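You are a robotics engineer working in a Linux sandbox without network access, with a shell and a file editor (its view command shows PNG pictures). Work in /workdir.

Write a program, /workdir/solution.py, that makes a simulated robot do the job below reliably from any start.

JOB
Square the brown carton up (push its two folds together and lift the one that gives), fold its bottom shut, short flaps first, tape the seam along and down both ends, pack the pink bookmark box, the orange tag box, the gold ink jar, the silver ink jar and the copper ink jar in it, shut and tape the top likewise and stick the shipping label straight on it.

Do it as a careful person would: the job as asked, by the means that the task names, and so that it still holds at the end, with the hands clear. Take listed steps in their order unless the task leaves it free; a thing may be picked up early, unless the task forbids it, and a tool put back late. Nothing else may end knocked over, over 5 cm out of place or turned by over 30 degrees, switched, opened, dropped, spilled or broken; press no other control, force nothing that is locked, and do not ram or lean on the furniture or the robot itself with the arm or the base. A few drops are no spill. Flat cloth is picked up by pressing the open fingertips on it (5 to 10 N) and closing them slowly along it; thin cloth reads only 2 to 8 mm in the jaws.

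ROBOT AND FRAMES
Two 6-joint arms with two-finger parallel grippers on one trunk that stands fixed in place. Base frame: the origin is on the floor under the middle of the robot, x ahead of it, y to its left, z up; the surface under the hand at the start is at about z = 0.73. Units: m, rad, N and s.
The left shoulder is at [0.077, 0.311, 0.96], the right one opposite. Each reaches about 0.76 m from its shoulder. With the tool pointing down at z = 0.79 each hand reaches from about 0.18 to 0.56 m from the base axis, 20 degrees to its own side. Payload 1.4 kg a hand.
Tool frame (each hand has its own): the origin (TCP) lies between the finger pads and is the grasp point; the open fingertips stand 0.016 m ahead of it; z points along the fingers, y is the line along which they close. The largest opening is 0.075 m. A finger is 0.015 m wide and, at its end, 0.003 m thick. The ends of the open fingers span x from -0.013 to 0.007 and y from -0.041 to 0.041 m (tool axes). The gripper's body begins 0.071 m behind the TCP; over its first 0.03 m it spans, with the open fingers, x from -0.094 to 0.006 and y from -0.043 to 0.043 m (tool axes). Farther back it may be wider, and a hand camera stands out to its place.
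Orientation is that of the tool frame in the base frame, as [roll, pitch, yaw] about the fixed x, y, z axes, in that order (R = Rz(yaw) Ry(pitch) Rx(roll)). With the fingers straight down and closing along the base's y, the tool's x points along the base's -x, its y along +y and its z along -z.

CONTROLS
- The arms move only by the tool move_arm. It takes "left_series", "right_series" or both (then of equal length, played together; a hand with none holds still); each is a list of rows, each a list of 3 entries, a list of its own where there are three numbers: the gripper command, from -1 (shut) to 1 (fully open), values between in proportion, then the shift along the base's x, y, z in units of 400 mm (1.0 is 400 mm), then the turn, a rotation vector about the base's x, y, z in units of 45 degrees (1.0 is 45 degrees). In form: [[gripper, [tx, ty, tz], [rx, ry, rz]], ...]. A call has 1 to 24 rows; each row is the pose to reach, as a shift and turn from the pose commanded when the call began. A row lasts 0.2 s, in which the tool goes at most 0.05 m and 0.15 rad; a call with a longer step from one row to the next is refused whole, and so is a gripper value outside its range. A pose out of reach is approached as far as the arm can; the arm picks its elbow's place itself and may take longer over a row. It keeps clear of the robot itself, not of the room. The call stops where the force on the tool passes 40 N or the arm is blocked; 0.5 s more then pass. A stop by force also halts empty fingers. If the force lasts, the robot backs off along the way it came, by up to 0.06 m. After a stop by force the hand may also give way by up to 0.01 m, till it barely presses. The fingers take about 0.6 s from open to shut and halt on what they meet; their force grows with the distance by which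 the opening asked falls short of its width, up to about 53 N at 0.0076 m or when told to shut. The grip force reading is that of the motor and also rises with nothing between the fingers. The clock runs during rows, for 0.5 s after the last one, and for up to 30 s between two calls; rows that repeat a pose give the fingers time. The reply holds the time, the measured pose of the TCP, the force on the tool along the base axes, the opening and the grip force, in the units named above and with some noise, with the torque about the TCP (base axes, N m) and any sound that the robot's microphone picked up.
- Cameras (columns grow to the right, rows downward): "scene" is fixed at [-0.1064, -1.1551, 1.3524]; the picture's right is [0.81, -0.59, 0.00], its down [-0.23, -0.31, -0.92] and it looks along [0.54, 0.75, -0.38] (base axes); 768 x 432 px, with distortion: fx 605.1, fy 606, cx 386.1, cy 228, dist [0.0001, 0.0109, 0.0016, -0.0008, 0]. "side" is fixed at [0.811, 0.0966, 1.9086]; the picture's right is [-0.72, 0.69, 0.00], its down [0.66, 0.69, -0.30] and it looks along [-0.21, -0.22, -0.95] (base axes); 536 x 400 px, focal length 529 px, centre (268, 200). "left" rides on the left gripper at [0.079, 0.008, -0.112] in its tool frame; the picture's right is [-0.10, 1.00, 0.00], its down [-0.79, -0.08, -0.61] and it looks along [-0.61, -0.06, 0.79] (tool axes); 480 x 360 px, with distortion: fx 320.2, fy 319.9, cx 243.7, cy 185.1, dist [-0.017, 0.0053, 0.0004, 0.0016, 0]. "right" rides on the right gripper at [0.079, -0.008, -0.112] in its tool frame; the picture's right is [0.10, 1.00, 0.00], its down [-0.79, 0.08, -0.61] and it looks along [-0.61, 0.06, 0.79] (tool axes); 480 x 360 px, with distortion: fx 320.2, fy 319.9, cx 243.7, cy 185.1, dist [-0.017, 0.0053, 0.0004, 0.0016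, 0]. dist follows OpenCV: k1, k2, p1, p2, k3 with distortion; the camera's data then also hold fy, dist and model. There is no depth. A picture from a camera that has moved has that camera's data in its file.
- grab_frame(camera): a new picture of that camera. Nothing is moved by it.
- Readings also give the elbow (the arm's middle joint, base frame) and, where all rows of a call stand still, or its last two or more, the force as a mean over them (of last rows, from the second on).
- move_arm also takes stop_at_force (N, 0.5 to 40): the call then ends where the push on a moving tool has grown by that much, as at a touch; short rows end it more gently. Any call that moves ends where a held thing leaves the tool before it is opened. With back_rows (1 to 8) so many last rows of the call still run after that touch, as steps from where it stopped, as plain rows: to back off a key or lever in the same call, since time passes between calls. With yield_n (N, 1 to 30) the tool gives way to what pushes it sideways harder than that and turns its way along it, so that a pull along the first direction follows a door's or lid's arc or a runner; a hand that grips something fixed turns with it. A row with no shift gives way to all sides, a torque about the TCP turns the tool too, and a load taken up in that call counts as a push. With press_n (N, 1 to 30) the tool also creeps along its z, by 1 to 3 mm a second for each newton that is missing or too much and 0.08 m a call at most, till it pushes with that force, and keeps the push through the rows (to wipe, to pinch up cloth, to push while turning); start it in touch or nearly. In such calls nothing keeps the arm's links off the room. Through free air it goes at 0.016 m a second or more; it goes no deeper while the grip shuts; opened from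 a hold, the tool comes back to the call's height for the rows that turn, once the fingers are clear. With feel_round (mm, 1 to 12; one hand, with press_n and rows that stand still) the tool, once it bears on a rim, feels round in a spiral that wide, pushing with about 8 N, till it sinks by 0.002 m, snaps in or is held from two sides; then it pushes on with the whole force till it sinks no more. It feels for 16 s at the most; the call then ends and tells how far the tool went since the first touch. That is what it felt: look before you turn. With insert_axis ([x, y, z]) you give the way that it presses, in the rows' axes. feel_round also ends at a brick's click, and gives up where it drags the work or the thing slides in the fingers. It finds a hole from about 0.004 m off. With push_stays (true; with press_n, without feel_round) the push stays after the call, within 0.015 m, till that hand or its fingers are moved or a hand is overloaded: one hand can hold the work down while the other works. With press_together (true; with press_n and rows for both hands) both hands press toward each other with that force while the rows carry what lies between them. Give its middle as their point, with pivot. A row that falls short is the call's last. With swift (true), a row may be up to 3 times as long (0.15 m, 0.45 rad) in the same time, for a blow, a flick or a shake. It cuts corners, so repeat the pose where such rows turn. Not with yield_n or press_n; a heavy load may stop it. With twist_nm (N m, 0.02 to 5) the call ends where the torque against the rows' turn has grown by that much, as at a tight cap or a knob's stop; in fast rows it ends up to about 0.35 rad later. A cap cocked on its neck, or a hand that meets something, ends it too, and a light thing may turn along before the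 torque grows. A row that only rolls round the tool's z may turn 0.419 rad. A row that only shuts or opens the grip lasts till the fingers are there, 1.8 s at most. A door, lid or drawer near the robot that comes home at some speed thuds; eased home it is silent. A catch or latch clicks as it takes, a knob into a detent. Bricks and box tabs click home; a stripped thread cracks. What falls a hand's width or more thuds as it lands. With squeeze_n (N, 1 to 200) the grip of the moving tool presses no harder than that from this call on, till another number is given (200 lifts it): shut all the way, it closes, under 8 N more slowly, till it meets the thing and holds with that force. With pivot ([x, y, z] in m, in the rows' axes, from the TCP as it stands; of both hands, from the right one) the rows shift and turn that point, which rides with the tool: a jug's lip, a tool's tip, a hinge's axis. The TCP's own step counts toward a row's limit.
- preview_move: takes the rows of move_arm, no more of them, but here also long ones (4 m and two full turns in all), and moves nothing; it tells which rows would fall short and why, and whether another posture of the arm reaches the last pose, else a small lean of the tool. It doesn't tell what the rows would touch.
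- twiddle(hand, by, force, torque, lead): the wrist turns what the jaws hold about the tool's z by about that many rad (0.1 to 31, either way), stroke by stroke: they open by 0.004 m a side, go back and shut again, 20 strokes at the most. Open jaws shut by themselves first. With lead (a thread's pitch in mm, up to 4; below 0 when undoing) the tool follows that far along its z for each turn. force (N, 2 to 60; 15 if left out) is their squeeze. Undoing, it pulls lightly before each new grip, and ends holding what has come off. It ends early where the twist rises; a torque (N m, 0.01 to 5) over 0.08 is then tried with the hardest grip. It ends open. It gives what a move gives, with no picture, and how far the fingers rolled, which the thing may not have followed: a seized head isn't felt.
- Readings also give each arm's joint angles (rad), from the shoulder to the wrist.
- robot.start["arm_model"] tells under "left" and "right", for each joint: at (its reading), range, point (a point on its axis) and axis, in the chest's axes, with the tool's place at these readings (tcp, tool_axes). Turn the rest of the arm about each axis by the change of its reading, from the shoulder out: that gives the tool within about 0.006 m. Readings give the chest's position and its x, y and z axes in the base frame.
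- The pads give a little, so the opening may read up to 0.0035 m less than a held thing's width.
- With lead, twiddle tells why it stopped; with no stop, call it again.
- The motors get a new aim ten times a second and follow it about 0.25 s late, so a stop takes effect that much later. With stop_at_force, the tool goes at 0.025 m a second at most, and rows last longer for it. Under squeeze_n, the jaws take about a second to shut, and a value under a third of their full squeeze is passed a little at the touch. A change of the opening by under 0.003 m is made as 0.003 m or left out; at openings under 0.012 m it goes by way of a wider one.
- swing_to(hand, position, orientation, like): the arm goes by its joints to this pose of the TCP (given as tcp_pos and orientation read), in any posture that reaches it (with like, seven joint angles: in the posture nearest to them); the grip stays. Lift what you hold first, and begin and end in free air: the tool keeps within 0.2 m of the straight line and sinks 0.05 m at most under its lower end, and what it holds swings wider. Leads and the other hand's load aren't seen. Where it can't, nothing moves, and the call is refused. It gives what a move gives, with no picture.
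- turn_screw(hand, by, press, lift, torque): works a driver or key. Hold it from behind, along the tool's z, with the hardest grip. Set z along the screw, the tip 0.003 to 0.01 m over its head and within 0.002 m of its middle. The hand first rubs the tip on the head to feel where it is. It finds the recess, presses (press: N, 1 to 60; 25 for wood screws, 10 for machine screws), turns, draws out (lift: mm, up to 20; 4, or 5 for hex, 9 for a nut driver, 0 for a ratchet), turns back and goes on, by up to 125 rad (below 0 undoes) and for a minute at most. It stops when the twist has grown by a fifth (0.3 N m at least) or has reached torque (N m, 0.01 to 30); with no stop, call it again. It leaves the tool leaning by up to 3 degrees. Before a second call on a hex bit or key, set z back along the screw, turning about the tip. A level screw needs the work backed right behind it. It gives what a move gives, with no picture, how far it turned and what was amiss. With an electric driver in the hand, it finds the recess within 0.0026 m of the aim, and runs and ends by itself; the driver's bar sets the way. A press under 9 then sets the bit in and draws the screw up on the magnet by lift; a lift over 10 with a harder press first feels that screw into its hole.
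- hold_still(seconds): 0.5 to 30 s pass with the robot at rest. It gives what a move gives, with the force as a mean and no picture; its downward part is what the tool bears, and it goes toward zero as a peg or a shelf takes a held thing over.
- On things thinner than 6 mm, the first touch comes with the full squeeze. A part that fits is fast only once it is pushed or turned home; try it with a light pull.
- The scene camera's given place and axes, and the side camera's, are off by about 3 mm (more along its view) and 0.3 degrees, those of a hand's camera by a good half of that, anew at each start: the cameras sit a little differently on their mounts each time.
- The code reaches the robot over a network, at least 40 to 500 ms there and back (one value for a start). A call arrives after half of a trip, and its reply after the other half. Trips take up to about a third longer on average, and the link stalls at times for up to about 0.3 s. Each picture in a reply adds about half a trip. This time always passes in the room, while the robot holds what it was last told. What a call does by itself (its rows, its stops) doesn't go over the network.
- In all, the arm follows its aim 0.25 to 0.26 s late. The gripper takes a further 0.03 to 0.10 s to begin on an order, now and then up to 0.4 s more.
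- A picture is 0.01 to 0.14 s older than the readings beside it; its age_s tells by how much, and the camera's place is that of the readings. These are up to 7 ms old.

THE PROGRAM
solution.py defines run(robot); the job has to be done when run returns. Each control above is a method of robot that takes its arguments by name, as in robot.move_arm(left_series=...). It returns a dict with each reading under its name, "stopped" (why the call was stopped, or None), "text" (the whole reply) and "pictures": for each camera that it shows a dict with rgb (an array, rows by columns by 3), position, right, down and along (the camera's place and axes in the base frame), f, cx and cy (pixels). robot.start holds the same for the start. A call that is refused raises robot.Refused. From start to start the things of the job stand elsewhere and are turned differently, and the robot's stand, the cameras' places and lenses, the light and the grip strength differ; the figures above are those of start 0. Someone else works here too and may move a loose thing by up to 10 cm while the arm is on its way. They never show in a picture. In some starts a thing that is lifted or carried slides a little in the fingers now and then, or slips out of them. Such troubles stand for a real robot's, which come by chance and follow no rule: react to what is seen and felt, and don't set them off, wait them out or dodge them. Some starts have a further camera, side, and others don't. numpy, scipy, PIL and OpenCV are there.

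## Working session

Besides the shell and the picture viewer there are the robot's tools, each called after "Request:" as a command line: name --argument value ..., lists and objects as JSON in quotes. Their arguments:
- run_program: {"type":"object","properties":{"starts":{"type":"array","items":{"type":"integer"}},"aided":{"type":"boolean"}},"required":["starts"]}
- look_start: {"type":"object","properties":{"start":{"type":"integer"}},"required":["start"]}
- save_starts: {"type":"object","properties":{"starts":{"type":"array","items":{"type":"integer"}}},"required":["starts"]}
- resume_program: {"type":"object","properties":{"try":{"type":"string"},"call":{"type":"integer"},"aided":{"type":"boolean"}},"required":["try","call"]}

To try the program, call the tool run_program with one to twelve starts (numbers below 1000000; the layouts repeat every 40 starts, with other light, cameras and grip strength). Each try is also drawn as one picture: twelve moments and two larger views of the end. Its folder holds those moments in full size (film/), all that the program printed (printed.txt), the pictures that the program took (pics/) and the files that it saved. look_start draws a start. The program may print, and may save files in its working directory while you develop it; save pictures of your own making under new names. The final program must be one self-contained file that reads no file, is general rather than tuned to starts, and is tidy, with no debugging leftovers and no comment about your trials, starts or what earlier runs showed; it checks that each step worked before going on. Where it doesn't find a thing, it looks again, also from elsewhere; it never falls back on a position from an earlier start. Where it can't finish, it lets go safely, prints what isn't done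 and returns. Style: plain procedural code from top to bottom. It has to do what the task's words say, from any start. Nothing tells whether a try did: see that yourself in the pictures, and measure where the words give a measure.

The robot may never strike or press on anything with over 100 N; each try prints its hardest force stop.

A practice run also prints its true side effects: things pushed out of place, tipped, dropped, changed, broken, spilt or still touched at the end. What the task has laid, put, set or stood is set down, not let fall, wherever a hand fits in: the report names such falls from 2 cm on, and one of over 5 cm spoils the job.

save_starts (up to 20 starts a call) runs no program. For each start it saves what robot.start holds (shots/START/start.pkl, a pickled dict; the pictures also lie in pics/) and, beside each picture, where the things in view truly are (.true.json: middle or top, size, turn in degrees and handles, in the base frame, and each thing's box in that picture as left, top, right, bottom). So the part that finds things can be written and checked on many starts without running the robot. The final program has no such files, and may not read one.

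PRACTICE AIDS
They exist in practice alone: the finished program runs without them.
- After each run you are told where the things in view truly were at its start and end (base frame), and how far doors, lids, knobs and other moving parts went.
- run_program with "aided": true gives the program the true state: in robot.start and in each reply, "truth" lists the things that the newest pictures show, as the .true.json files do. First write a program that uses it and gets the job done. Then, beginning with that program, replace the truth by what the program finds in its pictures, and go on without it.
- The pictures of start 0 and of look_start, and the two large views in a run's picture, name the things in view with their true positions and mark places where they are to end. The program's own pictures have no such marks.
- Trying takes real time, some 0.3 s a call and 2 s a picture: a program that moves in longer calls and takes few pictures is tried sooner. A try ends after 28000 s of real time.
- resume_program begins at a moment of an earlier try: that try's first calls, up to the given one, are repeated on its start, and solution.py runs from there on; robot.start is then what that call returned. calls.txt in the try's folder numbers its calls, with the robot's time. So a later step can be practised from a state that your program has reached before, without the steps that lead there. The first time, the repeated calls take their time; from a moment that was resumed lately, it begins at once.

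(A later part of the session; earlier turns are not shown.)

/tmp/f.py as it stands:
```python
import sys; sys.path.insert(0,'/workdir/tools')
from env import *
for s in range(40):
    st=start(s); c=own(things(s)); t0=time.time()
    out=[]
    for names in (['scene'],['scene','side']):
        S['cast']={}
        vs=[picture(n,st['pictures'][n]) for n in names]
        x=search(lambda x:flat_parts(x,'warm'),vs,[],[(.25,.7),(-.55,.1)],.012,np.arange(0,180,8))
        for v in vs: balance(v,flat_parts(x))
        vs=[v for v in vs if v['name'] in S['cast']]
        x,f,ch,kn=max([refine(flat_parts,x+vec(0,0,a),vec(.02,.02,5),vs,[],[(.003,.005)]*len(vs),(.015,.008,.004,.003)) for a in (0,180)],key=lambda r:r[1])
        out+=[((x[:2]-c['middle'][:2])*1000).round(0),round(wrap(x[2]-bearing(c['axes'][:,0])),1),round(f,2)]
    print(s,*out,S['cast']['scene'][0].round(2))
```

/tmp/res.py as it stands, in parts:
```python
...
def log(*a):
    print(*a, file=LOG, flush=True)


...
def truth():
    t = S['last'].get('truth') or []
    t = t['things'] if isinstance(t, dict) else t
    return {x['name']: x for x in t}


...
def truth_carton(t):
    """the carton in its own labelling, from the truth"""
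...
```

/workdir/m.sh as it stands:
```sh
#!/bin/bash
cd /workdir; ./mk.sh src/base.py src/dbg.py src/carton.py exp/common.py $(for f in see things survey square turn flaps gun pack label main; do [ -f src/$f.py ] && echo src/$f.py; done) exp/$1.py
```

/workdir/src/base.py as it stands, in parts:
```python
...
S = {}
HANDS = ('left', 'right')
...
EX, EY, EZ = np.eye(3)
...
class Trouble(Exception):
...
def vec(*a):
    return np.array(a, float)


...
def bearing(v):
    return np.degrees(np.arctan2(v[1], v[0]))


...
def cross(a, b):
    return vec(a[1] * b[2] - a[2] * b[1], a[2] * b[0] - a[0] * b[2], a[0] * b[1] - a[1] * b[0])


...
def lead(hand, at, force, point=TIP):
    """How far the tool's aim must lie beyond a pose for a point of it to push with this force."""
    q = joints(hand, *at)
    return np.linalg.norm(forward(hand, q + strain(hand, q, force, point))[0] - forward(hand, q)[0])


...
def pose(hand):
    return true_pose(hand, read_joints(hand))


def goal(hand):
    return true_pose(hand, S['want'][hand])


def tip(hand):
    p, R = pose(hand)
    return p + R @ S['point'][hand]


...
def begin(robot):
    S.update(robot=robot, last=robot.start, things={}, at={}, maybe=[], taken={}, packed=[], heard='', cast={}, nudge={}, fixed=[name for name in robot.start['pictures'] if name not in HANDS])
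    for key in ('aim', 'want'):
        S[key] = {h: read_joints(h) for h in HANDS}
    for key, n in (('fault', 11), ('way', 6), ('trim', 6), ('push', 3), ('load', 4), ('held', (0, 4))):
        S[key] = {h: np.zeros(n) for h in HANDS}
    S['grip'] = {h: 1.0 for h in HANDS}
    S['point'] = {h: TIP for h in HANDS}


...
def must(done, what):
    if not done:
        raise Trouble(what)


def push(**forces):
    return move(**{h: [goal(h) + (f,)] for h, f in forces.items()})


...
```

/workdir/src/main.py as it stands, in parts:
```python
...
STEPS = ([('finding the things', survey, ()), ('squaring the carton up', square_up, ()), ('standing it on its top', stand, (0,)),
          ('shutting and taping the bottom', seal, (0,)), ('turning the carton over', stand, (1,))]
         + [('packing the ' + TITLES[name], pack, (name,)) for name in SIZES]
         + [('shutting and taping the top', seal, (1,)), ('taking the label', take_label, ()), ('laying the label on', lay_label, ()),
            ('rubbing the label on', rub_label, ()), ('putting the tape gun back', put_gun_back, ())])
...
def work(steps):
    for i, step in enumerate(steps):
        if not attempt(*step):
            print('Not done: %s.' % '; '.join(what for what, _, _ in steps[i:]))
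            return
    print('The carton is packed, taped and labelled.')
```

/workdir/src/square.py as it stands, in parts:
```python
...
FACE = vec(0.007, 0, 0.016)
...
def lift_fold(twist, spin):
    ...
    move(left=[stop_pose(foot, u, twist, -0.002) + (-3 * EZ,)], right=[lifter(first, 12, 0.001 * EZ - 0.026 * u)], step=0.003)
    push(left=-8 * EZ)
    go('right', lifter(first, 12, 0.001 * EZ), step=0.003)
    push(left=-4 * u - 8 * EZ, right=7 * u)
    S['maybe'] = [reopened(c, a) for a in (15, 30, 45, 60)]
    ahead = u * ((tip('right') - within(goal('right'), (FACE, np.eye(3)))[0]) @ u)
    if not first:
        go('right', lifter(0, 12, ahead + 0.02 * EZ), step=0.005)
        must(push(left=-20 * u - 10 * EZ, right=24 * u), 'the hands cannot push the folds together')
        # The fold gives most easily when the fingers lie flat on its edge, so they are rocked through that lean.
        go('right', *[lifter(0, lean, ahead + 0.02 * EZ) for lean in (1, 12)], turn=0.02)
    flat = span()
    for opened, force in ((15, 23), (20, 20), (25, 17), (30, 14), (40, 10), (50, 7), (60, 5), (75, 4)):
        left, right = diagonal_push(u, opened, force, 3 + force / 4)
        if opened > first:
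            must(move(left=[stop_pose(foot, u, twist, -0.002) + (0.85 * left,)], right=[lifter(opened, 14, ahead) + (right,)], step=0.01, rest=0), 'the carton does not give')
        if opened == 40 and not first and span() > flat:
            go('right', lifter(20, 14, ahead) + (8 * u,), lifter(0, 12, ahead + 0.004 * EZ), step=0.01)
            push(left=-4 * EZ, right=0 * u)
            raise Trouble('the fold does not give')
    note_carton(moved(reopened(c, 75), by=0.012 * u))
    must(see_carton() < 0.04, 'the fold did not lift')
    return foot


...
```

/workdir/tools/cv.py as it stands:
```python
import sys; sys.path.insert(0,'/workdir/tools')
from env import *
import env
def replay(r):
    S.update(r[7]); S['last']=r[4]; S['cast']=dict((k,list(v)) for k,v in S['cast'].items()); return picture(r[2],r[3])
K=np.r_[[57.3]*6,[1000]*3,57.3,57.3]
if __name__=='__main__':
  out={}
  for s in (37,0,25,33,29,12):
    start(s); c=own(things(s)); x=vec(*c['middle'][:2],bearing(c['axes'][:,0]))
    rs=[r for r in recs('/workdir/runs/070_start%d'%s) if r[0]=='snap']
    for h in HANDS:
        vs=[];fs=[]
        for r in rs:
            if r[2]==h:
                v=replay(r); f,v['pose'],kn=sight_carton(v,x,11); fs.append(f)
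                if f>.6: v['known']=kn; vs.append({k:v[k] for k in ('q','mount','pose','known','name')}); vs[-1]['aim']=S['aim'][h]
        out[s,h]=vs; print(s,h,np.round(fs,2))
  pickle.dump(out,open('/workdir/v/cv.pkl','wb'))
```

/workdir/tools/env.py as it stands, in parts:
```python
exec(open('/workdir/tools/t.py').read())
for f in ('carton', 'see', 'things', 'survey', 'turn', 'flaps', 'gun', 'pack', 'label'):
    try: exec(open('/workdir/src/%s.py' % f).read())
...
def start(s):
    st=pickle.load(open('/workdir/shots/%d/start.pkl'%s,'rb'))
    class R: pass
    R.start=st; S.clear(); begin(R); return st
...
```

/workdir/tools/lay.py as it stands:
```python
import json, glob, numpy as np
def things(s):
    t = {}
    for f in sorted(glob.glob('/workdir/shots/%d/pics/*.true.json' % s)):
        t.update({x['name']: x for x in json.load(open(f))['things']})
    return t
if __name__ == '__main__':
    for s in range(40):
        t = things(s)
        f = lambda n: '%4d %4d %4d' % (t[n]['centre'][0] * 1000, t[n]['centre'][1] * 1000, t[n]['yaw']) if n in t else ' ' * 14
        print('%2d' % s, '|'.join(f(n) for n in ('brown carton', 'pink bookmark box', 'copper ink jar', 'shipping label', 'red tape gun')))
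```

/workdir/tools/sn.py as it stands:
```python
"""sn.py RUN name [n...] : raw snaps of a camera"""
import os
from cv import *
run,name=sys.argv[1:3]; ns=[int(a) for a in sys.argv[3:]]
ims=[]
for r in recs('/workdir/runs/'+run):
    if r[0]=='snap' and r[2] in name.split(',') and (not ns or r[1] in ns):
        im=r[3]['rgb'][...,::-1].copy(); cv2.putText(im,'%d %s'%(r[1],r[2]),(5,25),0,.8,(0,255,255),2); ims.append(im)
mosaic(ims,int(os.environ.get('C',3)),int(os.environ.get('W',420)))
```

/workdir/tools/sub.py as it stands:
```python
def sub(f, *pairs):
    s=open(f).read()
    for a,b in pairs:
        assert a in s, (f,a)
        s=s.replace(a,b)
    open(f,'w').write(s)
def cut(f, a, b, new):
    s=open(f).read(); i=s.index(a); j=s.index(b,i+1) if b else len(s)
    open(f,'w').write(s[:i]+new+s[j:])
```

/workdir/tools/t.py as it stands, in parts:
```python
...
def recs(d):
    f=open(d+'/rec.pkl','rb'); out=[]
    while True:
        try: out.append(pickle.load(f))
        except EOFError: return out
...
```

```bash
cd /workdir/tools && cat tr.py | head -30; python3 tr.py 098_start202 96 122; C=3 W=430 python3 sn.py 098_start202 scene 102 127 158; grep -n "flat\|see #" ../runs/098_start202/log.txt | sed -n 1,40p
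```

```text
"""tr.py RUN first last: the true carton at each call, in the believed carton's axes"""
from cv import *
run,a,b=sys.argv[1],int(sys.argv[2]),int(sys.argv[3])
np.set_printoptions(precision=2,suppress=True,linewidth=200,legacy='1.25')
for r in recs('/workdir/runs/'+run):
    if r[0]=='move' and a<=r[1]<=b:
        S.update(r[3]); S['last']=r[2]; c=S['carton']; al=seam(c,0)[1]; A=np.stack([al,cross(EZ,al),EZ],1); t=truth_carton(truth())
        if t is None: print(r[1],None); continue
        print(r[1],' '.join(('mid %s rot %s open %.0f flaps %s'%((1000*(t['middle']-c['middle'])@A).round(0).astype(int),(np.degrees(rotvec(t['axes']@c['axes'].T))@A).round(0).astype(int),t['opened'],t['flaps'].round(0).astype(int))).split()), ' rx',(pose('right')[1][:,0]@A).round(1),'lx',(pose('left')[1][:,0]@A).round(1))
96 mid [ 69 -88 1] rot [ 0 0 -20] open 2 flaps [0 0 0 0 0 0 0 0]  rx [-0.9  0.1  0.3] lx [ 0.6 -0.7 -0.4]
97 mid [ 70 -89 0] rot [ 0 0 -20] open 2 flaps [0 0 0 0 0 0 0 0]  rx [-0.9  0.1  0.3] lx [ 0.6 -0.7 -0.4]
98 mid [ 70 -89 0] rot [ 0 0 -20] open 2 flaps [0 0 0 0 0 0 0 0]  rx [-0.9  0.1  0.3] lx [ 0.6 -0.7 -0.4]
100 mid [0 5 0] rot [0 0 0] open 2 flaps [0 0 0 0 0 0 0 0]  rx [-0.9 -0.2  0.3] lx [ 0. -1.  0.]
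101 mid [0 5 0] rot [0 0 0] open 2 flaps [0 0 0 0 0 0 0 0]  rx [-0.9 -0.3 -0.2] lx [-0. -1.  0.]
104 mid [2 5 0] rot [0 0 0] open 2 flaps [0 0 0 0 0 0 0 0]  rx [-0.9 -0.3 -0.2] lx [ 0. -1. -0.]
105 mid [2 5 0] rot [0 0 0] open 2 flaps [0 0 0 0 0 0 0 0]  rx [-0.9 -0.3 -0.2] lx [-0. -1. -0.]
106 mid [2 5 0] rot [0 0 0] open 2 flaps [0 0 0 0 0 0 0 0]  rx [-0.9 -0.3 -0.2] lx [-0. -1. -0.]
107 mid [2 5 0] rot [0 0 0] open 2 flaps [0 0 0 0 0 0 0 0]  rx [-0.9 -0.3 -0.2] lx [-0. -1.  0.]
108 mid [2 5 0] rot [0 0 0] open 2 flaps [0 0 0 0 0 0 0 0]  rx [-0.9 -0.3 -0.2] lx [ 0. -1.  0.]
109 mid [2 5 1] rot [0 0 0] open 2 flaps [0 0 0 0 0 0 0 0]  rx [-0.9 -0.2 -0.2] lx [ 0. -1.  0.]
110 mid [2 5 1] rot [0 0 0] open 2 flaps [0 0 0 0 0 0 0 0]  rx [-0.9 -0.2 -0.2] lx [ 0. -1.  0.]
111 mid [ 2 5 10] rot [ 0 -3 0] open 2 flaps [0 0 0 0 0 0 0 0]  rx [-0.9 -0.3 -0.2] lx [ 0. -1.  0.]
112 mid [-3 4 10] rot [ 0 -3 0] open 2 flaps [0 0 0 0 0 0 0 0]  rx [-0.9 -0.3 -0.2] lx [-0. -1.  0.]
113 mid [-4 4 10] rot [ 0 -3 0] open 2 flaps [0 0 0 0 0 0 0 0]  rx [-1.  -0.3 -0.1] lx [-0. -1.  0.]
114 mid [-4 4 19] rot [ 0 -6 0] open 2 flaps [0 0 0 0 0 0 0 0]  rx [-1.  -0.3 -0.2] lx [-0. -1.  0.]
115 mid [-5 5 25] rot [ 0 -8 0] open 2 flaps [0 0 0 0 0 0 0 0]  rx [-0.9 -0.3 -0.2] lx [-0. -1.  0.]
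116 mid [-6 4 31] rot [ 0 -10 0] open 2 flaps [0 0 0 0 0 0 0 0]  rx [-0.9 -0.3 -0.2] lx [-0. -1.  0.]
117 mid [-7 5 37] rot [ 0 -11 0] open 2 flaps [0 0 0 0 0 0 0 0]  rx [-0.9 -0.2 -0.2] lx [-0. -1.  0.]
118 mid [-10 5 48] rot [ 0 -15 0] open 2 flaps [0 0 0 0 0 0 0 0]  rx [-0.9 -0.2 -0.3] lx [ 0. -1.  0.]
119 mid [-4 5 2] rot [0 0 0] open 2 flaps [0 0 0 0 0 0 0 0]  rx [-0.9 -0.3 -0.2] lx [ 0. -1.  0.]
120 mid [-4 4 0] rot [0 0 0] open 2 flaps [0 0 0 0 0 0 0 0]  rx [-0.9 -0.3 -0.2] lx [ 0. -1.  0.]
121 mid [-4 4 0] rot [0 0 0] open 2 flaps [0 0 0 0 0 0 0 0]  rx [-0.9 -0.3 -0.2] lx [ 0. -1.  0.]
122 mid [-3 4 0] rot [0 0 0] open 2 flaps [0 0 0 0 0 0 0 0]  rx [-0.9 -0.3 -0.2] lx [ 0. -1.  0.]
6:flat [  0.4972  -0.1667 105.575 ] 0.9318181818181818 ERR -5 2 -0
72:  flat [  0.4968  -0.1668 105.6814] 0.94 ERR -5 2 -0
103:  flat [  0.4982  -0.1667 105.4577] 0.94 ERR -3 2 -0
112:  flat [  0.4937  -0.165  105.726 ] 0.94 ERR -8 4 -0
130:  flat [  0.4865  -0.1502 102.7233] 0.93 ERR -10 8 -1
137:  flat [  0.4837  -0.1463 102.7456] 0.95 ERR -11 10 0
157:  flat [ 0.4713 -0.1442 94.7956] 0.55 ERR -17 2 -3
158:  flat [ 0.4699 -0.1371 94.7418] 0.92 ERR -18 9 -4
165:  flat [ 0.4689 -0.1382 94.7657] 0.92 ERR -10 4 -0
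192:  flat [ 0.3815 -0.2136 74.4213] 0.91 ERR -45 -24 -14
199:  flat [ 0.3825 -0.2119 74.5421] 0.94 ERR -23 -10 -2
242:  flat [ 0.3839 -0.207  74.3744] 0.97 ERR -21 -8 -3
251:  flat [ 0.3831 -0.2071 74.591 ] 0.94 ERR -11 -5 -1
294:  flat [ 0.386  -0.2003 74.4819] 0.97 ERR -10 -2 -1
303:  flat [ 0.3852 -0.2004 74.672 ] 0.94 ERR -11 -3 -1
```

View /workdir/v/a.png

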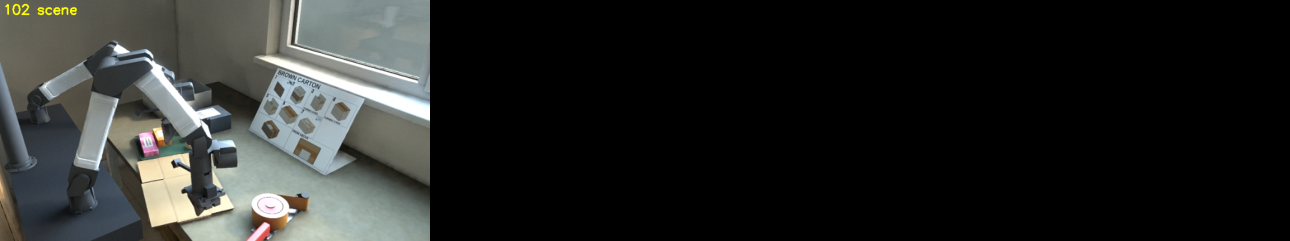

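```bash
cd /workdir/tools && cat > sq.py <<'E'
"""sq.py RUNS: the squaring pushes"""
from cv import *
import glob,re
np.set_printoptions(precision=0,suppress=True,linewidth=200,legacy='1.25')
for d in sorted(sum([glob.glob('/workdir/runs/'+a+'*') for a in sys.argv[1:]],[])):
    L=open(d+'/log.txt').read().split('\n'); heads=[l for l in L if l.startswith('square ')]
    R=[]
    for r in recs(d):
        if r[0]=='move':
            R.append(r)
            if r[3]['carton']['opened']>80 if 'carton' in r[3] else False: break
    k=0
    for i,r in enumerate(R[:-3]):
        P=r[3]['push']
        if len(r[4])==2 and np.linalg.norm(P['right'])>20 and np.linalg.norm(R[i-1][3]['push']['right'])<10 and abs(P['right'][2])<.1:
            txt=[]
            for q in R[i:i+4]:
                S.update(q[3]); S['last']=q[2]; t=truth_carton(truth()); u=S['carton']['axes'][:,0]
                if t is None: continue
                p,A=pose('right'); lean=np.degrees(np.arcsin(A[2,0]))
                txt.append('o%2.0f L%2.0f R%2.0f ln%3.0f'%(t['opened'],vec(*q[2]['left_wrist_force'])@u,-vec(*q[2]['right_wrist_force'])@u,lean))
            S.update(r[3]); S['last']=r[2]
            print(d[-3:],r[1],heads[k][7:].split('cost')[0] if k<len(heads) else '','|'.join(txt),'lat',(1000*np.array([(tip(h)-S['carton']['middle'])@cross(EZ,u) for h in HANDS])),'lead %.0f'%(1000*lead('right',goal('right'),P['right'],FACE)),'yaw %.0f'%bearing(u)); k+=1
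E
python3 sq.py 095 098 089 082
```

```text
Traceback (most recent call last):
  File "/workdir/tools/sq.py", line 23, in <module>
    print(d[-3:],r[1],heads[k][7:].split('cost')[0] if k<len(heads) else '','|'.join(txt),'lat',(1000*np.array([(tip(h)-S['carton']['middle'])@cross(EZ,u) for h in HANDS])),'lead %.0f'%(1000*lead('right',goal('right'),P['right'],FACE)),'yaw %.0f'%bearing(u)); k+=1
                                                                                                                                                                                                                                     ^^^^
NameError: name 'FACE' is not defined
```

```bash
cd /workdir/tools && sed -i "s/'survey', 'turn'/'survey', 'square', 'turn'/" env.py && python3 sq.py 095 098 089 082
```

```text
106 98 20 5 0 15 -10  o11 L25 R22 ln-11|o16 L24 R22 ln-11|o22 L22 R18 ln-11|o27 L17 R14 ln-11 lat [-3. -1.] lead 111 yaw 87
111 131 40 5 0 0 -10  o 2 L29 R21 ln-10|o 2 L29 R22 ln-10|o 2 L26 R20 ln-10|o 2 L21 R18 ln-11 lat [4. 9.] lead 136 yaw 82
123 84 30 5 10 0 -10  o 2 L23 R25 ln-12|o 2 L22 R25 ln-12|o 2 L19 R23 ln-13|o 2 L15 R21 ln-13 lat [ 1. -3.] lead 119 yaw 81
128 83 30 5 10 0 -10  o14 L26 R21 ln-10|o19 L25 R22 ln -9|o23 L22 R18 ln -9|o28 L19 R14 ln -9 lat [-1.  3.] lead 123 yaw 86
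111 84 30 (0, 15)  o 2 L22 R21 ln-10|o11 L21 R24 ln -7|o17 L22 R24 ln -9|o23 L19 R21 ln-10 lat [6. 4.] lead 117 yaw 73
123 67 0 (10, 0)  o 2 L12 R12 ln  1|o 2 L 5 R13 ln  4|o 2 L 7 R12 ln  2|o 2 L 4 R 8 ln  1 lat [ 0. 21.] lead 118 yaw 85
123 128 0 (10, 0)  o 2 L19 R20 ln-10|o 2 L21 R26 ln -8|o 2 L20 R25 ln-11|o 2 L19 R22 ln-11 lat [-0. -1.] lead 112 yaw 83
130 102 0 (0, 15)  o 2 L18 R19 ln -9|o 2 L20 R26 ln -8|o 2 L20 R23 ln -9|o 2 L17 R22 ln-11 lat [-3. -1.] lead 102 yaw 81
130 150 0 (0, 0)  o 2 L20 R19 ln-10|o 2 L20 R26 ln -8|o 2 L20 R24 ln-10|o 2 L17 R22 ln-11 lat [-6.  4.] lead 104 yaw 82
141 134 0 (0, 15)  o 2 L22 R22 ln-10|o12 L20 R25 ln -8|o19 L21 R24 ln-10|o24 L18 R19 ln-10 lat [ 1. -2.] lead 105 yaw 75
111 96 30 (0, 15)  o 9 L20 R22 ln-10|o11 L21 R24 ln -8|o17 L20 R23 ln -9|o23 L18 R20 ln-10 lat [7. 1.] lead 118 yaw 75
123 66 20 (10, 0)  o11 L23 R24 ln-10|o12 L22 R26 ln -8|o18 L22 R24 ln-10|o24 L21 R20 ln-10 lat [3. 3.] lead 118 yaw 85
130 85 0 (0, 0)  o12 L21 R20 ln-10|o12 L21 R26 ln -8|o20 L21 R24 ln -9|o24 L18 R20 ln-10 lat [ 1. -5.] lead 107 yaw 81
141 115 10 (0, 0)  o 2 L24 R21 ln-10|o 2 L23 R26 ln -8|o 4 L21 R22 ln-10|o26 L20 R15 ln-10 lat [ 5. -6.] lead 110 yaw 75
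200 86 20 (0, 15)  o11 L21 R19 ln-10|o12 L22 R25 ln -8|o18 L21 R23 ln-10|o24 L18 R20 ln-10 lat [7. 0.] lead 112 yaw 74
201 82 0 (10, 0)  o 2 L21 R22 ln-10|o 2 L23 R27 ln -9|o 2 L22 R24 ln-11|o 2 L19 R22 ln-12 lat [ 3. -0.] lead 110 yaw 77
201 113 10 (0, 0)  o 2 L21 R23 ln-11|o12 L21 R25 ln -8|o19 L22 R23 ln -9|o24 L19 R20 ln-10 lat [5. 3.] lead 106 yaw 75
202 112 0 (0, 15)  o 2 L19 R19 ln -9|o 2 L19 R25 ln -7|o 2 L20 R23 ln -9|o 2 L18 R20 ln-10 lat [3. 3.] lead 104 yaw 75
202 143 0 (0, 15)  o 2 L18 R18 ln -9|o 2 L19 R25 ln -7|o 2 L20 R24 ln -9|o 2 L16 R21 ln-10 lat [-0.  5.] lead 103 yaw 75
202 174 0 (0, 15)  o 2 L19 R18 ln -9|o 2 L19 R24 ln -7|o 2 L19 R24 ln -9|o 2 L16 R21 ln-10 lat [-0.  5.] lead 103 yaw 75
204 97 -20 (0, 0)  o 2 L23 R20 ln-10|o13 L21 R25 ln -7|o21 L21 R22 ln -9|o26 L20 R19 ln -9 lat [ 8. -4.] lead 106 yaw 81
205 136 0 (0, 15)  o 2 L13 R15 ln -5|o 2 L 9 R14 ln  3|o 2 L13 R13 ln  0|o 2 L 1 R 0 ln  6 lat [-7. -6.] lead 109 yaw 84
206 98 10 (0, 0)  o11 L20 R21 ln-10|o13 L21 R25 ln -7|o20 L21 R23 ln -9|o26 L18 R20 ln -9 lat [ -2. -11.] lead 110 yaw 76
207 67 30 (0, 0)  o 2 L21 R21 ln-11|o12 L21 R25 ln -8|o18 L21 R23 ln-10|o23 L19 R20 ln-10 lat [ 6. -1.] lead 115 yaw 78
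209 88 0 (0, 0)  o12 L20 R21 ln-10|o13 L21 R26 ln -8|o20 L21 R22 ln -9|o25 L19 R18 ln -9 lat [  1. -10.] lead 104 yaw 74
211 83 0 (20, 30)  o11 L23 R24 ln -9|o11 L23 R26 ln -7|o16 L24 R25 ln -9|o22 L20 R21 ln-10 lat [-5. -3.] lead 124 yaw 97
212 84 0 (0, 15)  o10 L22 R22 ln-10|o12 L22 R25 ln -8|o19 L20 R23 ln-10|o24 L17 R19 ln-10 lat [ 0. -6.] lead 109 yaw 78
213 69 -10 (0, 0)  o10 L23 R23 ln-10|o10 L22 R25 ln -9|o16 L22 R24 ln-11|o22 L21 R19 ln-11 lat [-2.  3.] lead 118 yaw 84
214 85 0 (0, 0)  o11 L21 R21 ln-11|o12 L22 R26 ln -8|o20 L21 R23 ln-10|o24 L18 R19 ln-10 lat [ 1. -5.] lead 101 yaw 84
```

```bash
cd /workdir && python3 - <<'E'
exec(open('tools/sub.py').read())
sub('src/square.py',("must(push(left=-20 * u - 10 * EZ, right=24 * u), 'the hands cannot push the folds together')",
"log('hard', S['hard'])\n        must(push(left=(4 - S['hard']) * u - 10 * EZ, right=S['hard'] * u), 'the hands cannot push the folds together')"),
("            raise Trouble('the fold does not give')","            S['hard'] += 2\n            raise Trouble('the fold does not give')"),
("((15, 23), (20, 20),","((15, 24), (20, 20),"))
sub('src/base.py',("packed=[], heard=''","packed=[], hard=27, heard=''"))
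E
cat > exp/sqx.py <<'E'


TRIES = 2


def run(robot):
    begin(robot)
    S['hard'] = 27 + 3 * (int(abs(robot.start['left_tcp_pos'][0]) * 1e4) % 3)
    work(STEPS[:2])
E
./m.sh sqx
```

```text
(no output)
```

Request:
run_program --starts '[202,205,206,211,141,204,207,226,223,234,230,231]' --aided true

```text
start 202: the program ran to its end; ended at 314 s after 131 calls; force stops 0; side effects: none; picture: runs/102_start202/film.png
truly, at the start (base frame, m): brown carton middle [0.481, -0.097, 0.732], turned -74.0 degrees; pink bookmark box middle [0.392, 0.152, 0.746], turned -89.0 degrees; brown carton inside top [0.438, -0.109, 0.808], turned -74.0 degrees; orange tag box middle [0.477, 0.153, 0.75], turned -89.0 degrees; gold ink jar middle [0.554, 0.218, 0.754], turned -89.0 degrees; silver ink jar middle [0.555, 0.154, 0.754], turned -89.0 degrees; copper ink jar middle [0.556, 0.09, 0.754], turned -89.0 degrees; shipping label middle [0.691, 0.084, 0.805], turned -95.0 degrees; brown carton left bottom flap middle [0.39, -0.086, 0.738], turned to 0.0 degrees (shut 90.0, open 0.0); brown carton front bottom flap middle [0.396, -0.121, 0.732], turned to 0.0 degrees (shut 90.0, open 0.0); brown carton left wall middle [0.472, -0.063, 0.738], turned to 2.0 degrees (shut 90.0, open 0.0); brown carton back bottom flap middle [0.437, -0.265, 0.741], turned to 0.0 degrees (shut 90.0, open 0.0); brown carton right bottom flap middle [0.45, -0.298, 0.734], turned to -0.0 degrees (shut 90.0, open 0.0); brown carton back wall middle [0.522, -0.241, 0.741], turned to 178.0 degrees (shut 90.0, open 0.0); brown carton left top flap middle [0.553, -0.04, 0.738], turned to 0.0 degrees (shut 90.0, open 0.0); brown carton front top flap middle [0.567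, -0.072, 0.732], turned to 0.0 degrees (shut 90.0, open 0.0)
truly, at the end (base frame, m): brown carton middle [0.421, -0.111, 0.732], turned -102.0 degrees; pink bookmark box middle [0.392, 0.152, 0.746], turned -89.0 degrees; brown carton inside top [0.377, -0.101, 0.808], turned -102.0 degrees; orange tag box middle [0.477, 0.153, 0.75], turned -89.0 degrees; gold ink jar middle [0.554, 0.218, 0.754], turned -89.0 degrees; silver ink jar middle [0.555, 0.154, 0.754], turned -89.0 degrees; copper ink jar middle [0.556, 0.09, 0.754], turned -89.0 degrees; shipping label middle [0.691, 0.084, 0.805], turned -95.0 degrees; brown carton right wall middle [0.381, -0.292, 0.734], turned to 2.0 degrees (shut 90.0, open 0.0); red tape gun middle [0.493, -0.532, 0.759], turned 17.0 degrees; brown carton right top flap middle [0.464, -0.309, 0.734], turned to 0.0 degrees (shut 90.0, open 0.0); brown carton back wall middle [0.389, -0.257, 0.741], turned to 178.0 degrees (shut 90.0, open 0.0); brown carton right bottom flap middle [0.298, -0.273, 0.734], turned to 0.0 degrees (shut 90.0, open 0.0); brown carton back top flap middle [0.476, -0.276, 0.741], turned to 0.4 degrees (shut 90.0, open 0.0); brown carton back bottom flap middle [0.302, -0.238, 0.741], turned to 0.4 degrees (shut 90.0, open 0.0); order tray middle [0.472, 0.153, 0.735], turned -89.0 degrees
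truly, parts that move: brown carton left bottom flap turns from 90 (shut) to 0 (open) degrees: 0 at the start, 0 to 0.2 on the way, 0.2 at the end; brown carton front bottom flap turns from 90 (shut) to 0 (open) degrees: 0 at the start, 0 to 0 on the way, 0 at the end; brown carton left wall turns from 90 (shut) to 0 (open) degrees: 2 at the start, 2 to 6.4 on the way, 2 at the end; brown carton back bottom flap turns from 90 (shut) to 0 (open) degrees: 0 at the start, 0 to 0.4 on the way, 0.4 at the end; brown carton right bottom flap turns from 90 (shut) to 0 (open) degrees: -0 at the start, -0 to -0 on the way, 0 at the end; brown carton back wall turns from 90 (shut) to 0 (open) degrees: 178 at the start, 173.6 to 178 on the way, 178 at the end; brown carton left top flap turns from 90 (shut) to 0 (open) degrees: 0 at the start, 0 to 0.2 on the way, 0.2 at the end; brown carton front top flap turns from 90 (shut) to 0 (open) degrees: 0 at the start, 0 to 0.1 on the way, 0.1 at the end
While squaring the carton up: the hands cannot push the folds together.
While squaring the carton up: the hands cannot push the folds together.
Not done: squaring the carton up.

start 205: the program ran to its end; ended at 258 s after 130 calls; force stops 0; side effects: none; picture: runs/102_start205/film.png
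truly, at the start (base frame, m): brown carton middle [0.422, -0.149, 0.732], turned -81.0 degrees; pink bookmark box middle [0.39, 0.114, 0.746], turned -92.0 degrees; brown carton inside top [0.378, -0.156, 0.808], turned -81.0 degrees; orange tag box middle [0.475, 0.111, 0.75], turned -92.0 degrees; gold ink jar middle [0.555, 0.172, 0.754], turned -92.0 degrees; silver ink jar middle [0.553, 0.108, 0.754], turned -92.0 degrees; copper ink jar middle [0.55, 0.044, 0.754], turned -92.0 degrees; shipping label middle [0.677, 0.04, 0.805], turned -90.0 degrees; brown carton left bottom flap middle [0.332, -0.128, 0.738], turned to 0.0 degrees (shut 90.0, open 0.0); brown carton front bottom flap middle [0.334, -0.163, 0.732], turned to 0.0 degrees (shut 90.0, open 0.0); brown carton left wall middle [0.416, -0.114, 0.738], turned to 2.0 degrees (shut 90.0, open 0.0); brown carton back bottom flap middle [0.359, -0.311, 0.741], turned to 0.0 degrees (shut 90.0, open 0.0); brown carton left top flap middle [0.5, -0.101, 0.738], turned to 0.0 degrees (shut 90.0, open 0.0); brown carton front top flap middle [0.51, -0.135, 0.732], turned to 0.0 degrees (shut 90.0, open 0.0); brown carton back wall middle [0.446, -0.297, 0.741], turned to 178.0 degrees (shut 90.0, open 0.0); brown carton right bottom flap middle [0.368, -0.345, 0.734], turned to -0.0 degrees (shut 90.0, open 0.0)
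truly, at the end (base frame, m): brown carton middle [0.395, -0.122, 0.732], turned -100.0 degrees; pink bookmark box middle [0.39, 0.114, 0.746], turned -92.0 degrees; brown carton inside top [0.351, -0.115, 0.808], turned -100.0 degrees; orange tag box middle [0.475, 0.111, 0.75], turned -92.0 degrees; gold ink jar middle [0.555, 0.172, 0.754], turned -92.0 degrees; silver ink jar middle [0.553, 0.108, 0.754], turned -92.0 degrees; copper ink jar middle [0.55, 0.044, 0.754], turned -92.0 degrees; shipping label middle [0.677, 0.04, 0.805], turned -90.0 degrees; brown carton right wall middle [0.364, -0.305, 0.734], turned to 2.0 degrees (shut 90.0, open 0.0); brown carton right top flap middle [0.448, -0.319, 0.734], turned to 0.1 degrees (shut 90.0, open 0.0); brown carton back wall middle [0.37, -0.27, 0.741], turned to 178.0 degrees (shut 90.0, open 0.0); brown carton right bottom flap middle [0.28, -0.291, 0.734], turned to -0.1 degrees (shut 90.0, open 0.0); brown carton back top flap middle [0.457, -0.285, 0.741], turned to 0.3 degrees (shut 90.0, open 0.0); brown carton back bottom flap middle [0.282, -0.255, 0.741], turned to 0.5 degrees (shut 90.0, open 0.0); red tape gun middle [0.53, -0.526, 0.759], turned 0.0 degrees; order tray middle [0.47, 0.111, 0.735], turned -92.0 degrees
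truly, parts that move: brown carton left bottom flap turns from 90 (shut) to 0 (open) degrees: 0 at the start, 0 to 0.1 on the way, 0.1 at the end; brown carton front bottom flap turns from 90 (shut) to 0 (open) degrees: 0 at the start, 0 to 0.3 on the way, 0.3 at the end; brown carton left wall turns from 90 (shut) to 0 (open) degrees: 2 at the start, 2 to 6 on the way, 2 at the end; brown carton back bottom flap turns from 90 (shut) to 0 (open) degrees: 0 at the start, 0 to 0.5 on the way, 0.5 at the end; brown carton left top flap turns from 90 (shut) to 0 (open) degrees: 0 at the start, 0 to 0.1 on the way, 0.1 at the end; brown carton front top flap turns from 90 (shut) to 0 (open) degrees: 0 at the start, 0 to 0.1 on the way, 0.1 at the end; brown carton back wall turns from 90 (shut) to 0 (open) degrees: 178 at the start, 174 to 178 on the way, 178 at the end; brown carton right bottom flap turns from 90 (shut) to 0 (open) degrees: -0 at the start, -0.2 to -0 on the way, -0.1 at the end
While squaring the carton up: the hands cannot push the folds together.
While squaring the carton up: the hands cannot push the folds together.
Not done: squaring the carton up.

start 206: the program ran to its end; ended at 255 s after 112 calls; force stops 0; side effects: none; picture: runs/102_start206/film.png
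truly, at the start (base frame, m): pink bookmark box middle [0.33, 0.063, 0.746], turned -89.0 degrees; brown carton inside top [0.351, -0.214, 0.808], turned -59.0 degrees; orange tag box middle [0.414, 0.065, 0.75], turned -89.0 degrees; gold ink jar middle [0.491, 0.131, 0.754], turned -89.0 degrees; silver ink jar middle [0.492, 0.067, 0.754], turned -89.0 degrees; copper ink jar middle [0.494, 0.003, 0.754], turned -89.0 degrees; shipping label middle [0.602, -0.019, 0.805], turned -83.0 degrees; brown carton back wall middle [0.466, -0.32, 0.741], turned to 178.0 degrees (shut 90.0, open 0.0); brown carton back bottom flap middle [0.39, -0.366, 0.741], turned to 0.0 degrees (shut 90.0, open 0.0); brown carton front bottom flap middle [0.313, -0.237, 0.732], turned to 0.0 degrees (shut 90.0, open 0.0); brown carton left wall middle [0.371, -0.161, 0.738], turned to 2.0 degrees (shut 90.0, open 0.0); brown carton left bottom flap middle [0.298, -0.205, 0.738], turned to 0.0 degrees (shut 90.0, open 0.0); brown carton right bottom flap middle [0.411, -0.394, 0.734], turned to -0.0 degrees (shut 90.0, open 0.0); brown carton back top flap middle [0.542, -0.274, 0.741], turned to 0.0 degrees (shut 90.0, open 0.0); brown carton front top flap middle [0.465, -0.146, 0.732], turned to 0.0 degrees (shut 90.0, open 0.0); brown carton left top flap middle [0.444, -0.118, 0.738], turned to 0.0 degrees (shut 90.0, open 0.0)
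truly, at the end (base frame, m): brown carton middle [0.415, -0.176, 0.732], turned -99.0 degrees; pink bookmark box middle [0.33, 0.063, 0.746], turned -89.0 degrees; brown carton inside top [0.371, -0.169, 0.808], turned -99.0 degrees; orange tag box middle [0.414, 0.065, 0.75], turned -89.0 degrees; gold ink jar middle [0.491, 0.131, 0.754], turned -89.0 degrees; silver ink jar middle [0.492, 0.067, 0.754], turned -89.0 degrees; copper ink jar middle [0.494, 0.003, 0.754], turned -89.0 degrees; shipping label middle [0.602, -0.019, 0.805], turned -83.0 degrees; brown carton right wall middle [0.386, -0.359, 0.734], turned to 2.0 degrees (shut 90.0, open 0.0); brown carton back wall middle [0.392, -0.324, 0.741], turned to 178.0 degrees (shut 90.0, open 0.0); brown carton right bottom flap middle [0.303, -0.346, 0.734], turned to 0.1 degrees (shut 90.0, open 0.0); brown carton back bottom flap middle [0.304, -0.311, 0.741], turned to 0.2 degrees (shut 90.0, open 0.0); brown carton right top flap middle [0.47, -0.372, 0.734], turned to 0.1 degrees (shut 90.0, open 0.0); brown carton back top flap middle [0.48, -0.338, 0.741], turned to 0.2 degrees (shut 90.0, open 0.0); red tape gun middle [0.484, -0.603, 0.759], turned -1.0 degrees; orange t-shirt middle [0.651, 0.303, 0.766], its own corners (two of the hem, then the upper outer ends) [[0.655, 0.224, 0.735], [0.647, 0.296, 0.735], [0.749, 0.352, 0.735], [0.574, 0.248, 0.735]], the middle of its top edge [0.674, 0.387, 0.739], 21% lying open
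truly, parts that move: brown carton back wall turns from 90 (shut) to 0 (open) degrees: 178 at the start, 173.5 to 178 on the way, 178 at the end; brown carton back bottom flap turns from 90 (shut) to 0 (open) degrees: 0 at the start, 0 to 0.2 on the way, 0.2 at the end; brown carton front bottom flap turns from 90 (shut) to 0 (open) degrees: 0 at the start, 0 to 0.1 on the way, 0 at the end; brown carton left wall turns from 90 (shut) to 0 (open) degrees: 2 at the start, 2 to 6.5 on the way, 2 at the end; brown carton left bottom flap turns from 90 (shut) to 0 (open) degrees: 0 at the start, 0 to 0.1 on the way, 0.1 at the end; brown carton right bottom flap turns from 90 (shut) to 0 (open) degrees: -0 at the start, -0 to 0.2 on the way, 0.1 at the end; brown carton back top flap turns from 90 (shut) to 0 (open) degrees: 0 at the start, 0 to 0.2 on the way, 0.2 at the end; brown carton front top flap turns from 90 (shut) to 0 (open) degrees: 0 at the start, 0 to 0 on the way, 0 at the end
While squaring the carton up: the hands cannot push the folds together.
While squaring the carton up: the hands cannot push the folds together.
Not done: squaring the carton up.

start 211: the program ran to its end; ended at 262 s after 115 calls; force stops 0; side effects: none; picture: runs/102_start211/film.png
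truly, at the start (base frame, m): pink bookmark box middle [0.289, 0.049, 0.746], turned -93.0 degrees; brown carton inside top [0.28, -0.253, 0.808], turned -78.0 degrees; orange tag box middle [0.374, 0.044, 0.75], turned -93.0 degrees; gold ink jar middle [0.455, 0.103, 0.754], turned -93.0 degrees; silver ink jar middle [0.452, 0.039, 0.754], turned -93.0 degrees; copper ink jar middle [0.448, -0.025, 0.754], turned -93.0 degrees; shipping label middle [0.566, -0.001, 0.805], turned -104.0 degrees; brown carton left wall middle [0.317, -0.21, 0.738], turned to 2.0 degrees (shut 90.0, open 0.0); brown carton left top flap middle [0.4, -0.192, 0.738], turned to 0.0 degrees (shut 90.0, open 0.0); brown carton front top flap middle [0.411, -0.226, 0.732], turned to 0.0 degrees (shut 90.0, open 0.0); brown carton left bottom flap middle [0.234, -0.227, 0.738], turned to 0.0 degrees (shut 90.0, open 0.0); brown carton front bottom flap middle [0.237, -0.263, 0.732], turned to 0.0 degrees (shut 90.0, open 0.0); brown carton back wall middle [0.355, -0.391, 0.741], turned to 178.0 degrees (shut 90.0, open 0.0); brown carton back top flap middle [0.442, -0.373, 0.741], turned to 0.0 degrees (shut 90.0, open 0.0); brown carton right wall middle [0.362, -0.425, 0.734], turned to 2.0 degrees (shut 90.0, open 0.0); brown carton back bottom flap middle [0.268, -0.409, 0.741], turned to 0.0 degrees (shut 90.0, open 0.0)
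truly, at the end (base frame, m): brown carton middle [0.422, -0.255, 0.732], turned -59.0 degrees; pink bookmark box middle [0.289, 0.049, 0.746], turned -93.0 degrees; brown carton inside top [0.384, -0.278, 0.808], turned -59.0 degrees; orange tag box middle [0.37, 0.058, 0.75], turned -94.0 degrees; gold ink jar middle [0.455, 0.103, 0.754], turned -93.0 degrees; silver ink jar middle [0.452, 0.039, 0.754], turned -93.0 degrees; copper ink jar middle [0.448, -0.025, 0.754], turned -93.0 degrees; shipping label middle [0.566, -0.001, 0.805], turned -104.0 degrees; brown carton right wall middle [0.484, -0.358, 0.808], turned to 84.0 degrees (shut 90.0, open 0.0); brown carton right top flap middle [0.557, -0.314, 0.808], turned to -0.0 degrees (shut 90.0, open 0.0); brown carton back wall middle [0.43, -0.268, 0.885], turned to 96.0 degrees (shut 90.0, open 0.0); brown carton right bottom flap middle [0.411, -0.401, 0.808], turned to -0.0 degrees (shut 90.0, open 0.0); brown carton back top flap middle [0.507, -0.223, 0.885], turned to -0.4 degrees (shut 90.0, open 0.0); brown carton back bottom flap middle [0.354, -0.314, 0.885], turned to 0.0 degrees (shut 90.0, open 0.0); brown carton front top flap middle [0.499, -0.21, 0.732], turned to 0.1 degrees (shut 90.0, open 0.0); brown carton front bottom flap middle [0.346, -0.3, 0.732], turned to 0.9 degrees (shut 90.0, open 0.0)
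truly, parts that move: brown carton left wall turns from 90 (shut) to 0 (open) degrees: 2 at the start, 2 to 135 on the way, 84 at the end; brown carton left top flap turns from 90 (shut) to 0 (open) degrees: 0 at the start, 0 to 2.9 on the way, 1.3 at the end; brown carton front top flap turns from 90 (shut) to 0 (open) degrees: 0 at the start, 0 to 0.1 on the way, 0.1 at the end; brown carton left bottom flap turns from 90 (shut) to 0 (open) degrees: 0 at the start, 0 to 0 on the way, 0 at the end; brown carton front bottom flap turns from 90 (shut) to 0 (open) degrees: 0 at the start, 0 to 0.9 on the way, 0.9 at the end; brown carton back wall turns from 90 (shut) to 0 (open) degrees: 178 at the start, 45 to 178 on the way, 96 at the end; brown carton back top flap turns from 90 (shut) to 0 (open) degrees: 0 at the start, -0.4 to 0 on the way, -0.4 at the end; brown carton right wall turns from 90 (shut) to 0 (open) degrees: 2 at the start, 2 to 135 on the way, 84 at the end
The carton is packed, taped and labelled.

start 141: the program ran to its end; ended at 269 s after 117 calls; force stops 0; side effects: none; picture: runs/102_start141/film.png
truly, at the start (base frame, m): brown carton middle [0.479, -0.189, 0.732], turned -91.0 degrees; pink bookmark box middle [0.395, 0.085, 0.746], turned -83.0 degrees; brown carton inside top [0.434, -0.188, 0.808], turned -91.0 degrees; orange tag box middle [0.48, 0.094, 0.75], turned -83.0 degrees; gold ink jar middle [0.55, 0.167, 0.754], turned -83.0 degrees; silver ink jar middle [0.557, 0.103, 0.754], turned -83.0 degrees; copper ink jar middle [0.564, 0.04, 0.754], turned -83.0 degrees; shipping label middle [0.669, 0.047, 0.805], turned -97.0 degrees; brown carton left bottom flap middle [0.395, -0.152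, 0.738], turned to 0.0 degrees (shut 90.0, open 0.0); brown carton front bottom flap middle [0.39, -0.187, 0.732], turned to 0.0 degrees (shut 90.0, open 0.0); brown carton left wall middle [0.48, -0.154, 0.738], turned to 2.0 degrees (shut 90.0, open 0.0); brown carton back bottom flap middle [0.387, -0.337, 0.741], turned to 0.0 degrees (shut 90.0, open 0.0); brown carton right bottom flap middle [0.39, -0.372, 0.734], turned to -0.0 degrees (shut 90.0, open 0.0); brown carton back wall middle [0.476, -0.339, 0.741], turned to 178.0 degrees (shut 90.0, open 0.0); brown carton left top flap middle [0.565, -0.155, 0.738], turned to 0.0 degrees (shut 90.0, open 0.0); brown carton right wall middle [0.475, -0.374, 0.734], turned to 2.0 degrees (shut 90.0, open 0.0)
truly, at the end (base frame, m): brown carton middle [0.412, -0.139, 0.737], turned -105.0 degrees; pink bookmark box middle [0.395, 0.086, 0.746], turned -84.0 degrees; brown carton inside top [0.369, -0.13, 0.814], turned -105.0 degrees; orange tag box middle [0.48, 0.095, 0.75], turned -84.0 degrees; gold ink jar middle [0.55, 0.168, 0.754], turned -84.0 degrees; silver ink jar middle [0.557, 0.104, 0.754], turned -84.0 degrees; copper ink jar middle [0.564, 0.04, 0.754], turned -84.0 degrees; shipping label middle [0.669, 0.047, 0.805], turned -97.0 degrees; brown carton right wall middle [0.364, -0.317, 0.732], turned to 2.0 degrees (shut 90.0, open 0.0); brown carton back wall middle [0.373, -0.283, 0.74], turned to 178.0 degrees (shut 90.0, open 0.0); brown carton right top flap middle [0.446, -0.339, 0.732], turned to 0.8 degrees (shut 90.0, open 0.0); brown carton right bottom flap middle [0.282, -0.295, 0.733], turned to 0.1 degrees (shut 90.0, open 0.0); brown carton back top flap middle [0.459, -0.307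, 0.74], turned to -0.5 degrees (shut 90.0, open 0.0); brown carton back bottom flap middle [0.287, -0.26, 0.741], turned to 0.2 degrees (shut 90.0, open 0.0); red tape gun middle [0.538, -0.564, 0.759], turned 4.0 degrees; order tray middle [0.475, 0.095, 0.735], turned -84.0 degrees
truly, parts that move: brown carton left bottom flap turns from 90 (shut) to 0 (open) degrees: 0 at the start, 0 to 0.1 on the way, 0.1 at the end; brown carton front bottom flap turns from 90 (shut) to 0 (open) degrees: 0 at the start, 0 to 0.5 on the way, 0.5 at the end; brown carton left wall turns from 90 (shut) to 0 (open) degrees: 2 at the start, 2 to 5.9 on the way, 4.9 at the end; brown carton back bottom flap turns from 90 (shut) to 0 (open) degrees: 0 at the start, 0 to 0.2 on the way, 0.2 at the end; brown carton right bottom flap turns from 90 (shut) to 0 (open) degrees: -0 at the start, -0 to 0.1 on the way, 0.1 at the end; brown carton back wall turns from 90 (shut) to 0 (open) degrees: 178 at the start, 174.1 to 178 on the way, 178 at the end; brown carton left top flap turns from 90 (shut) to 0 (open) degrees: 0 at the start, 0 to 0.1 on the way, 0.1 at the end; brown carton right wall turns from 90 (shut) to 0 (open) degrees: 2 at the start, 2 to 5.9 on the way, 2 at the end
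While squaring the carton up: the hands cannot push the folds together.
While squaring the carton up: the hands cannot push the folds together.
Not done: squaring the carton up.

start 204: the program ran to its end; ended at 257 s after 132 calls; force stops 1, the hardest at 40 N; side effects: none; picture: runs/102_start204/film.png
truly, at the start (base frame, m): brown carton middle [0.41, -0.155, 0.732], turned -90.0 degrees; pink bookmark box middle [0.335, 0.105, 0.746], turned -90.0 degrees; brown carton inside top [0.365, -0.155, 0.808], turned -90.0 degrees; orange tag box middle [0.42, 0.105, 0.75], turned -90.0 degrees; gold ink jar middle [0.498, 0.169, 0.754], turned -90.0 degrees; silver ink jar middle [0.498, 0.105, 0.754], turned -90.0 degrees; copper ink jar middle [0.498, 0.041, 0.754], turned -90.0 degrees; shipping label middle [0.627, 0.04, 0.805], turned -90.0 degrees; brown carton front bottom flap middle [0.321, -0.155, 0.732], turned to 0.0 degrees (shut 90.0, open 0.0); brown carton back bottom flap middle [0.321, -0.305, 0.741], turned to 0.0 degrees (shut 90.0, open 0.0); brown carton back wall middle [0.41, -0.305, 0.741], turned to 178.0 degrees (shut 90.0, open 0.0); brown carton left bottom flap middle [0.325, -0.12, 0.738], turned to 0.0 degrees (shut 90.0, open 0.0); brown carton left wall middle [0.41, -0.12, 0.738], turned to 2.0 degrees (shut 90.0, open 0.0); brown carton front top flap middle [0.499, -0.155, 0.732], turned to 0.0 degrees (shut 90.0, open 0.0); brown carton back top flap middle [0.499, -0.305, 0.741], turned to 0.0 degrees (shut 90.0, open 0.0); brown carton left top flap middle [0.495, -0.12, 0.738], turned to 0.0 degrees (shut 90.0, open 0.0)
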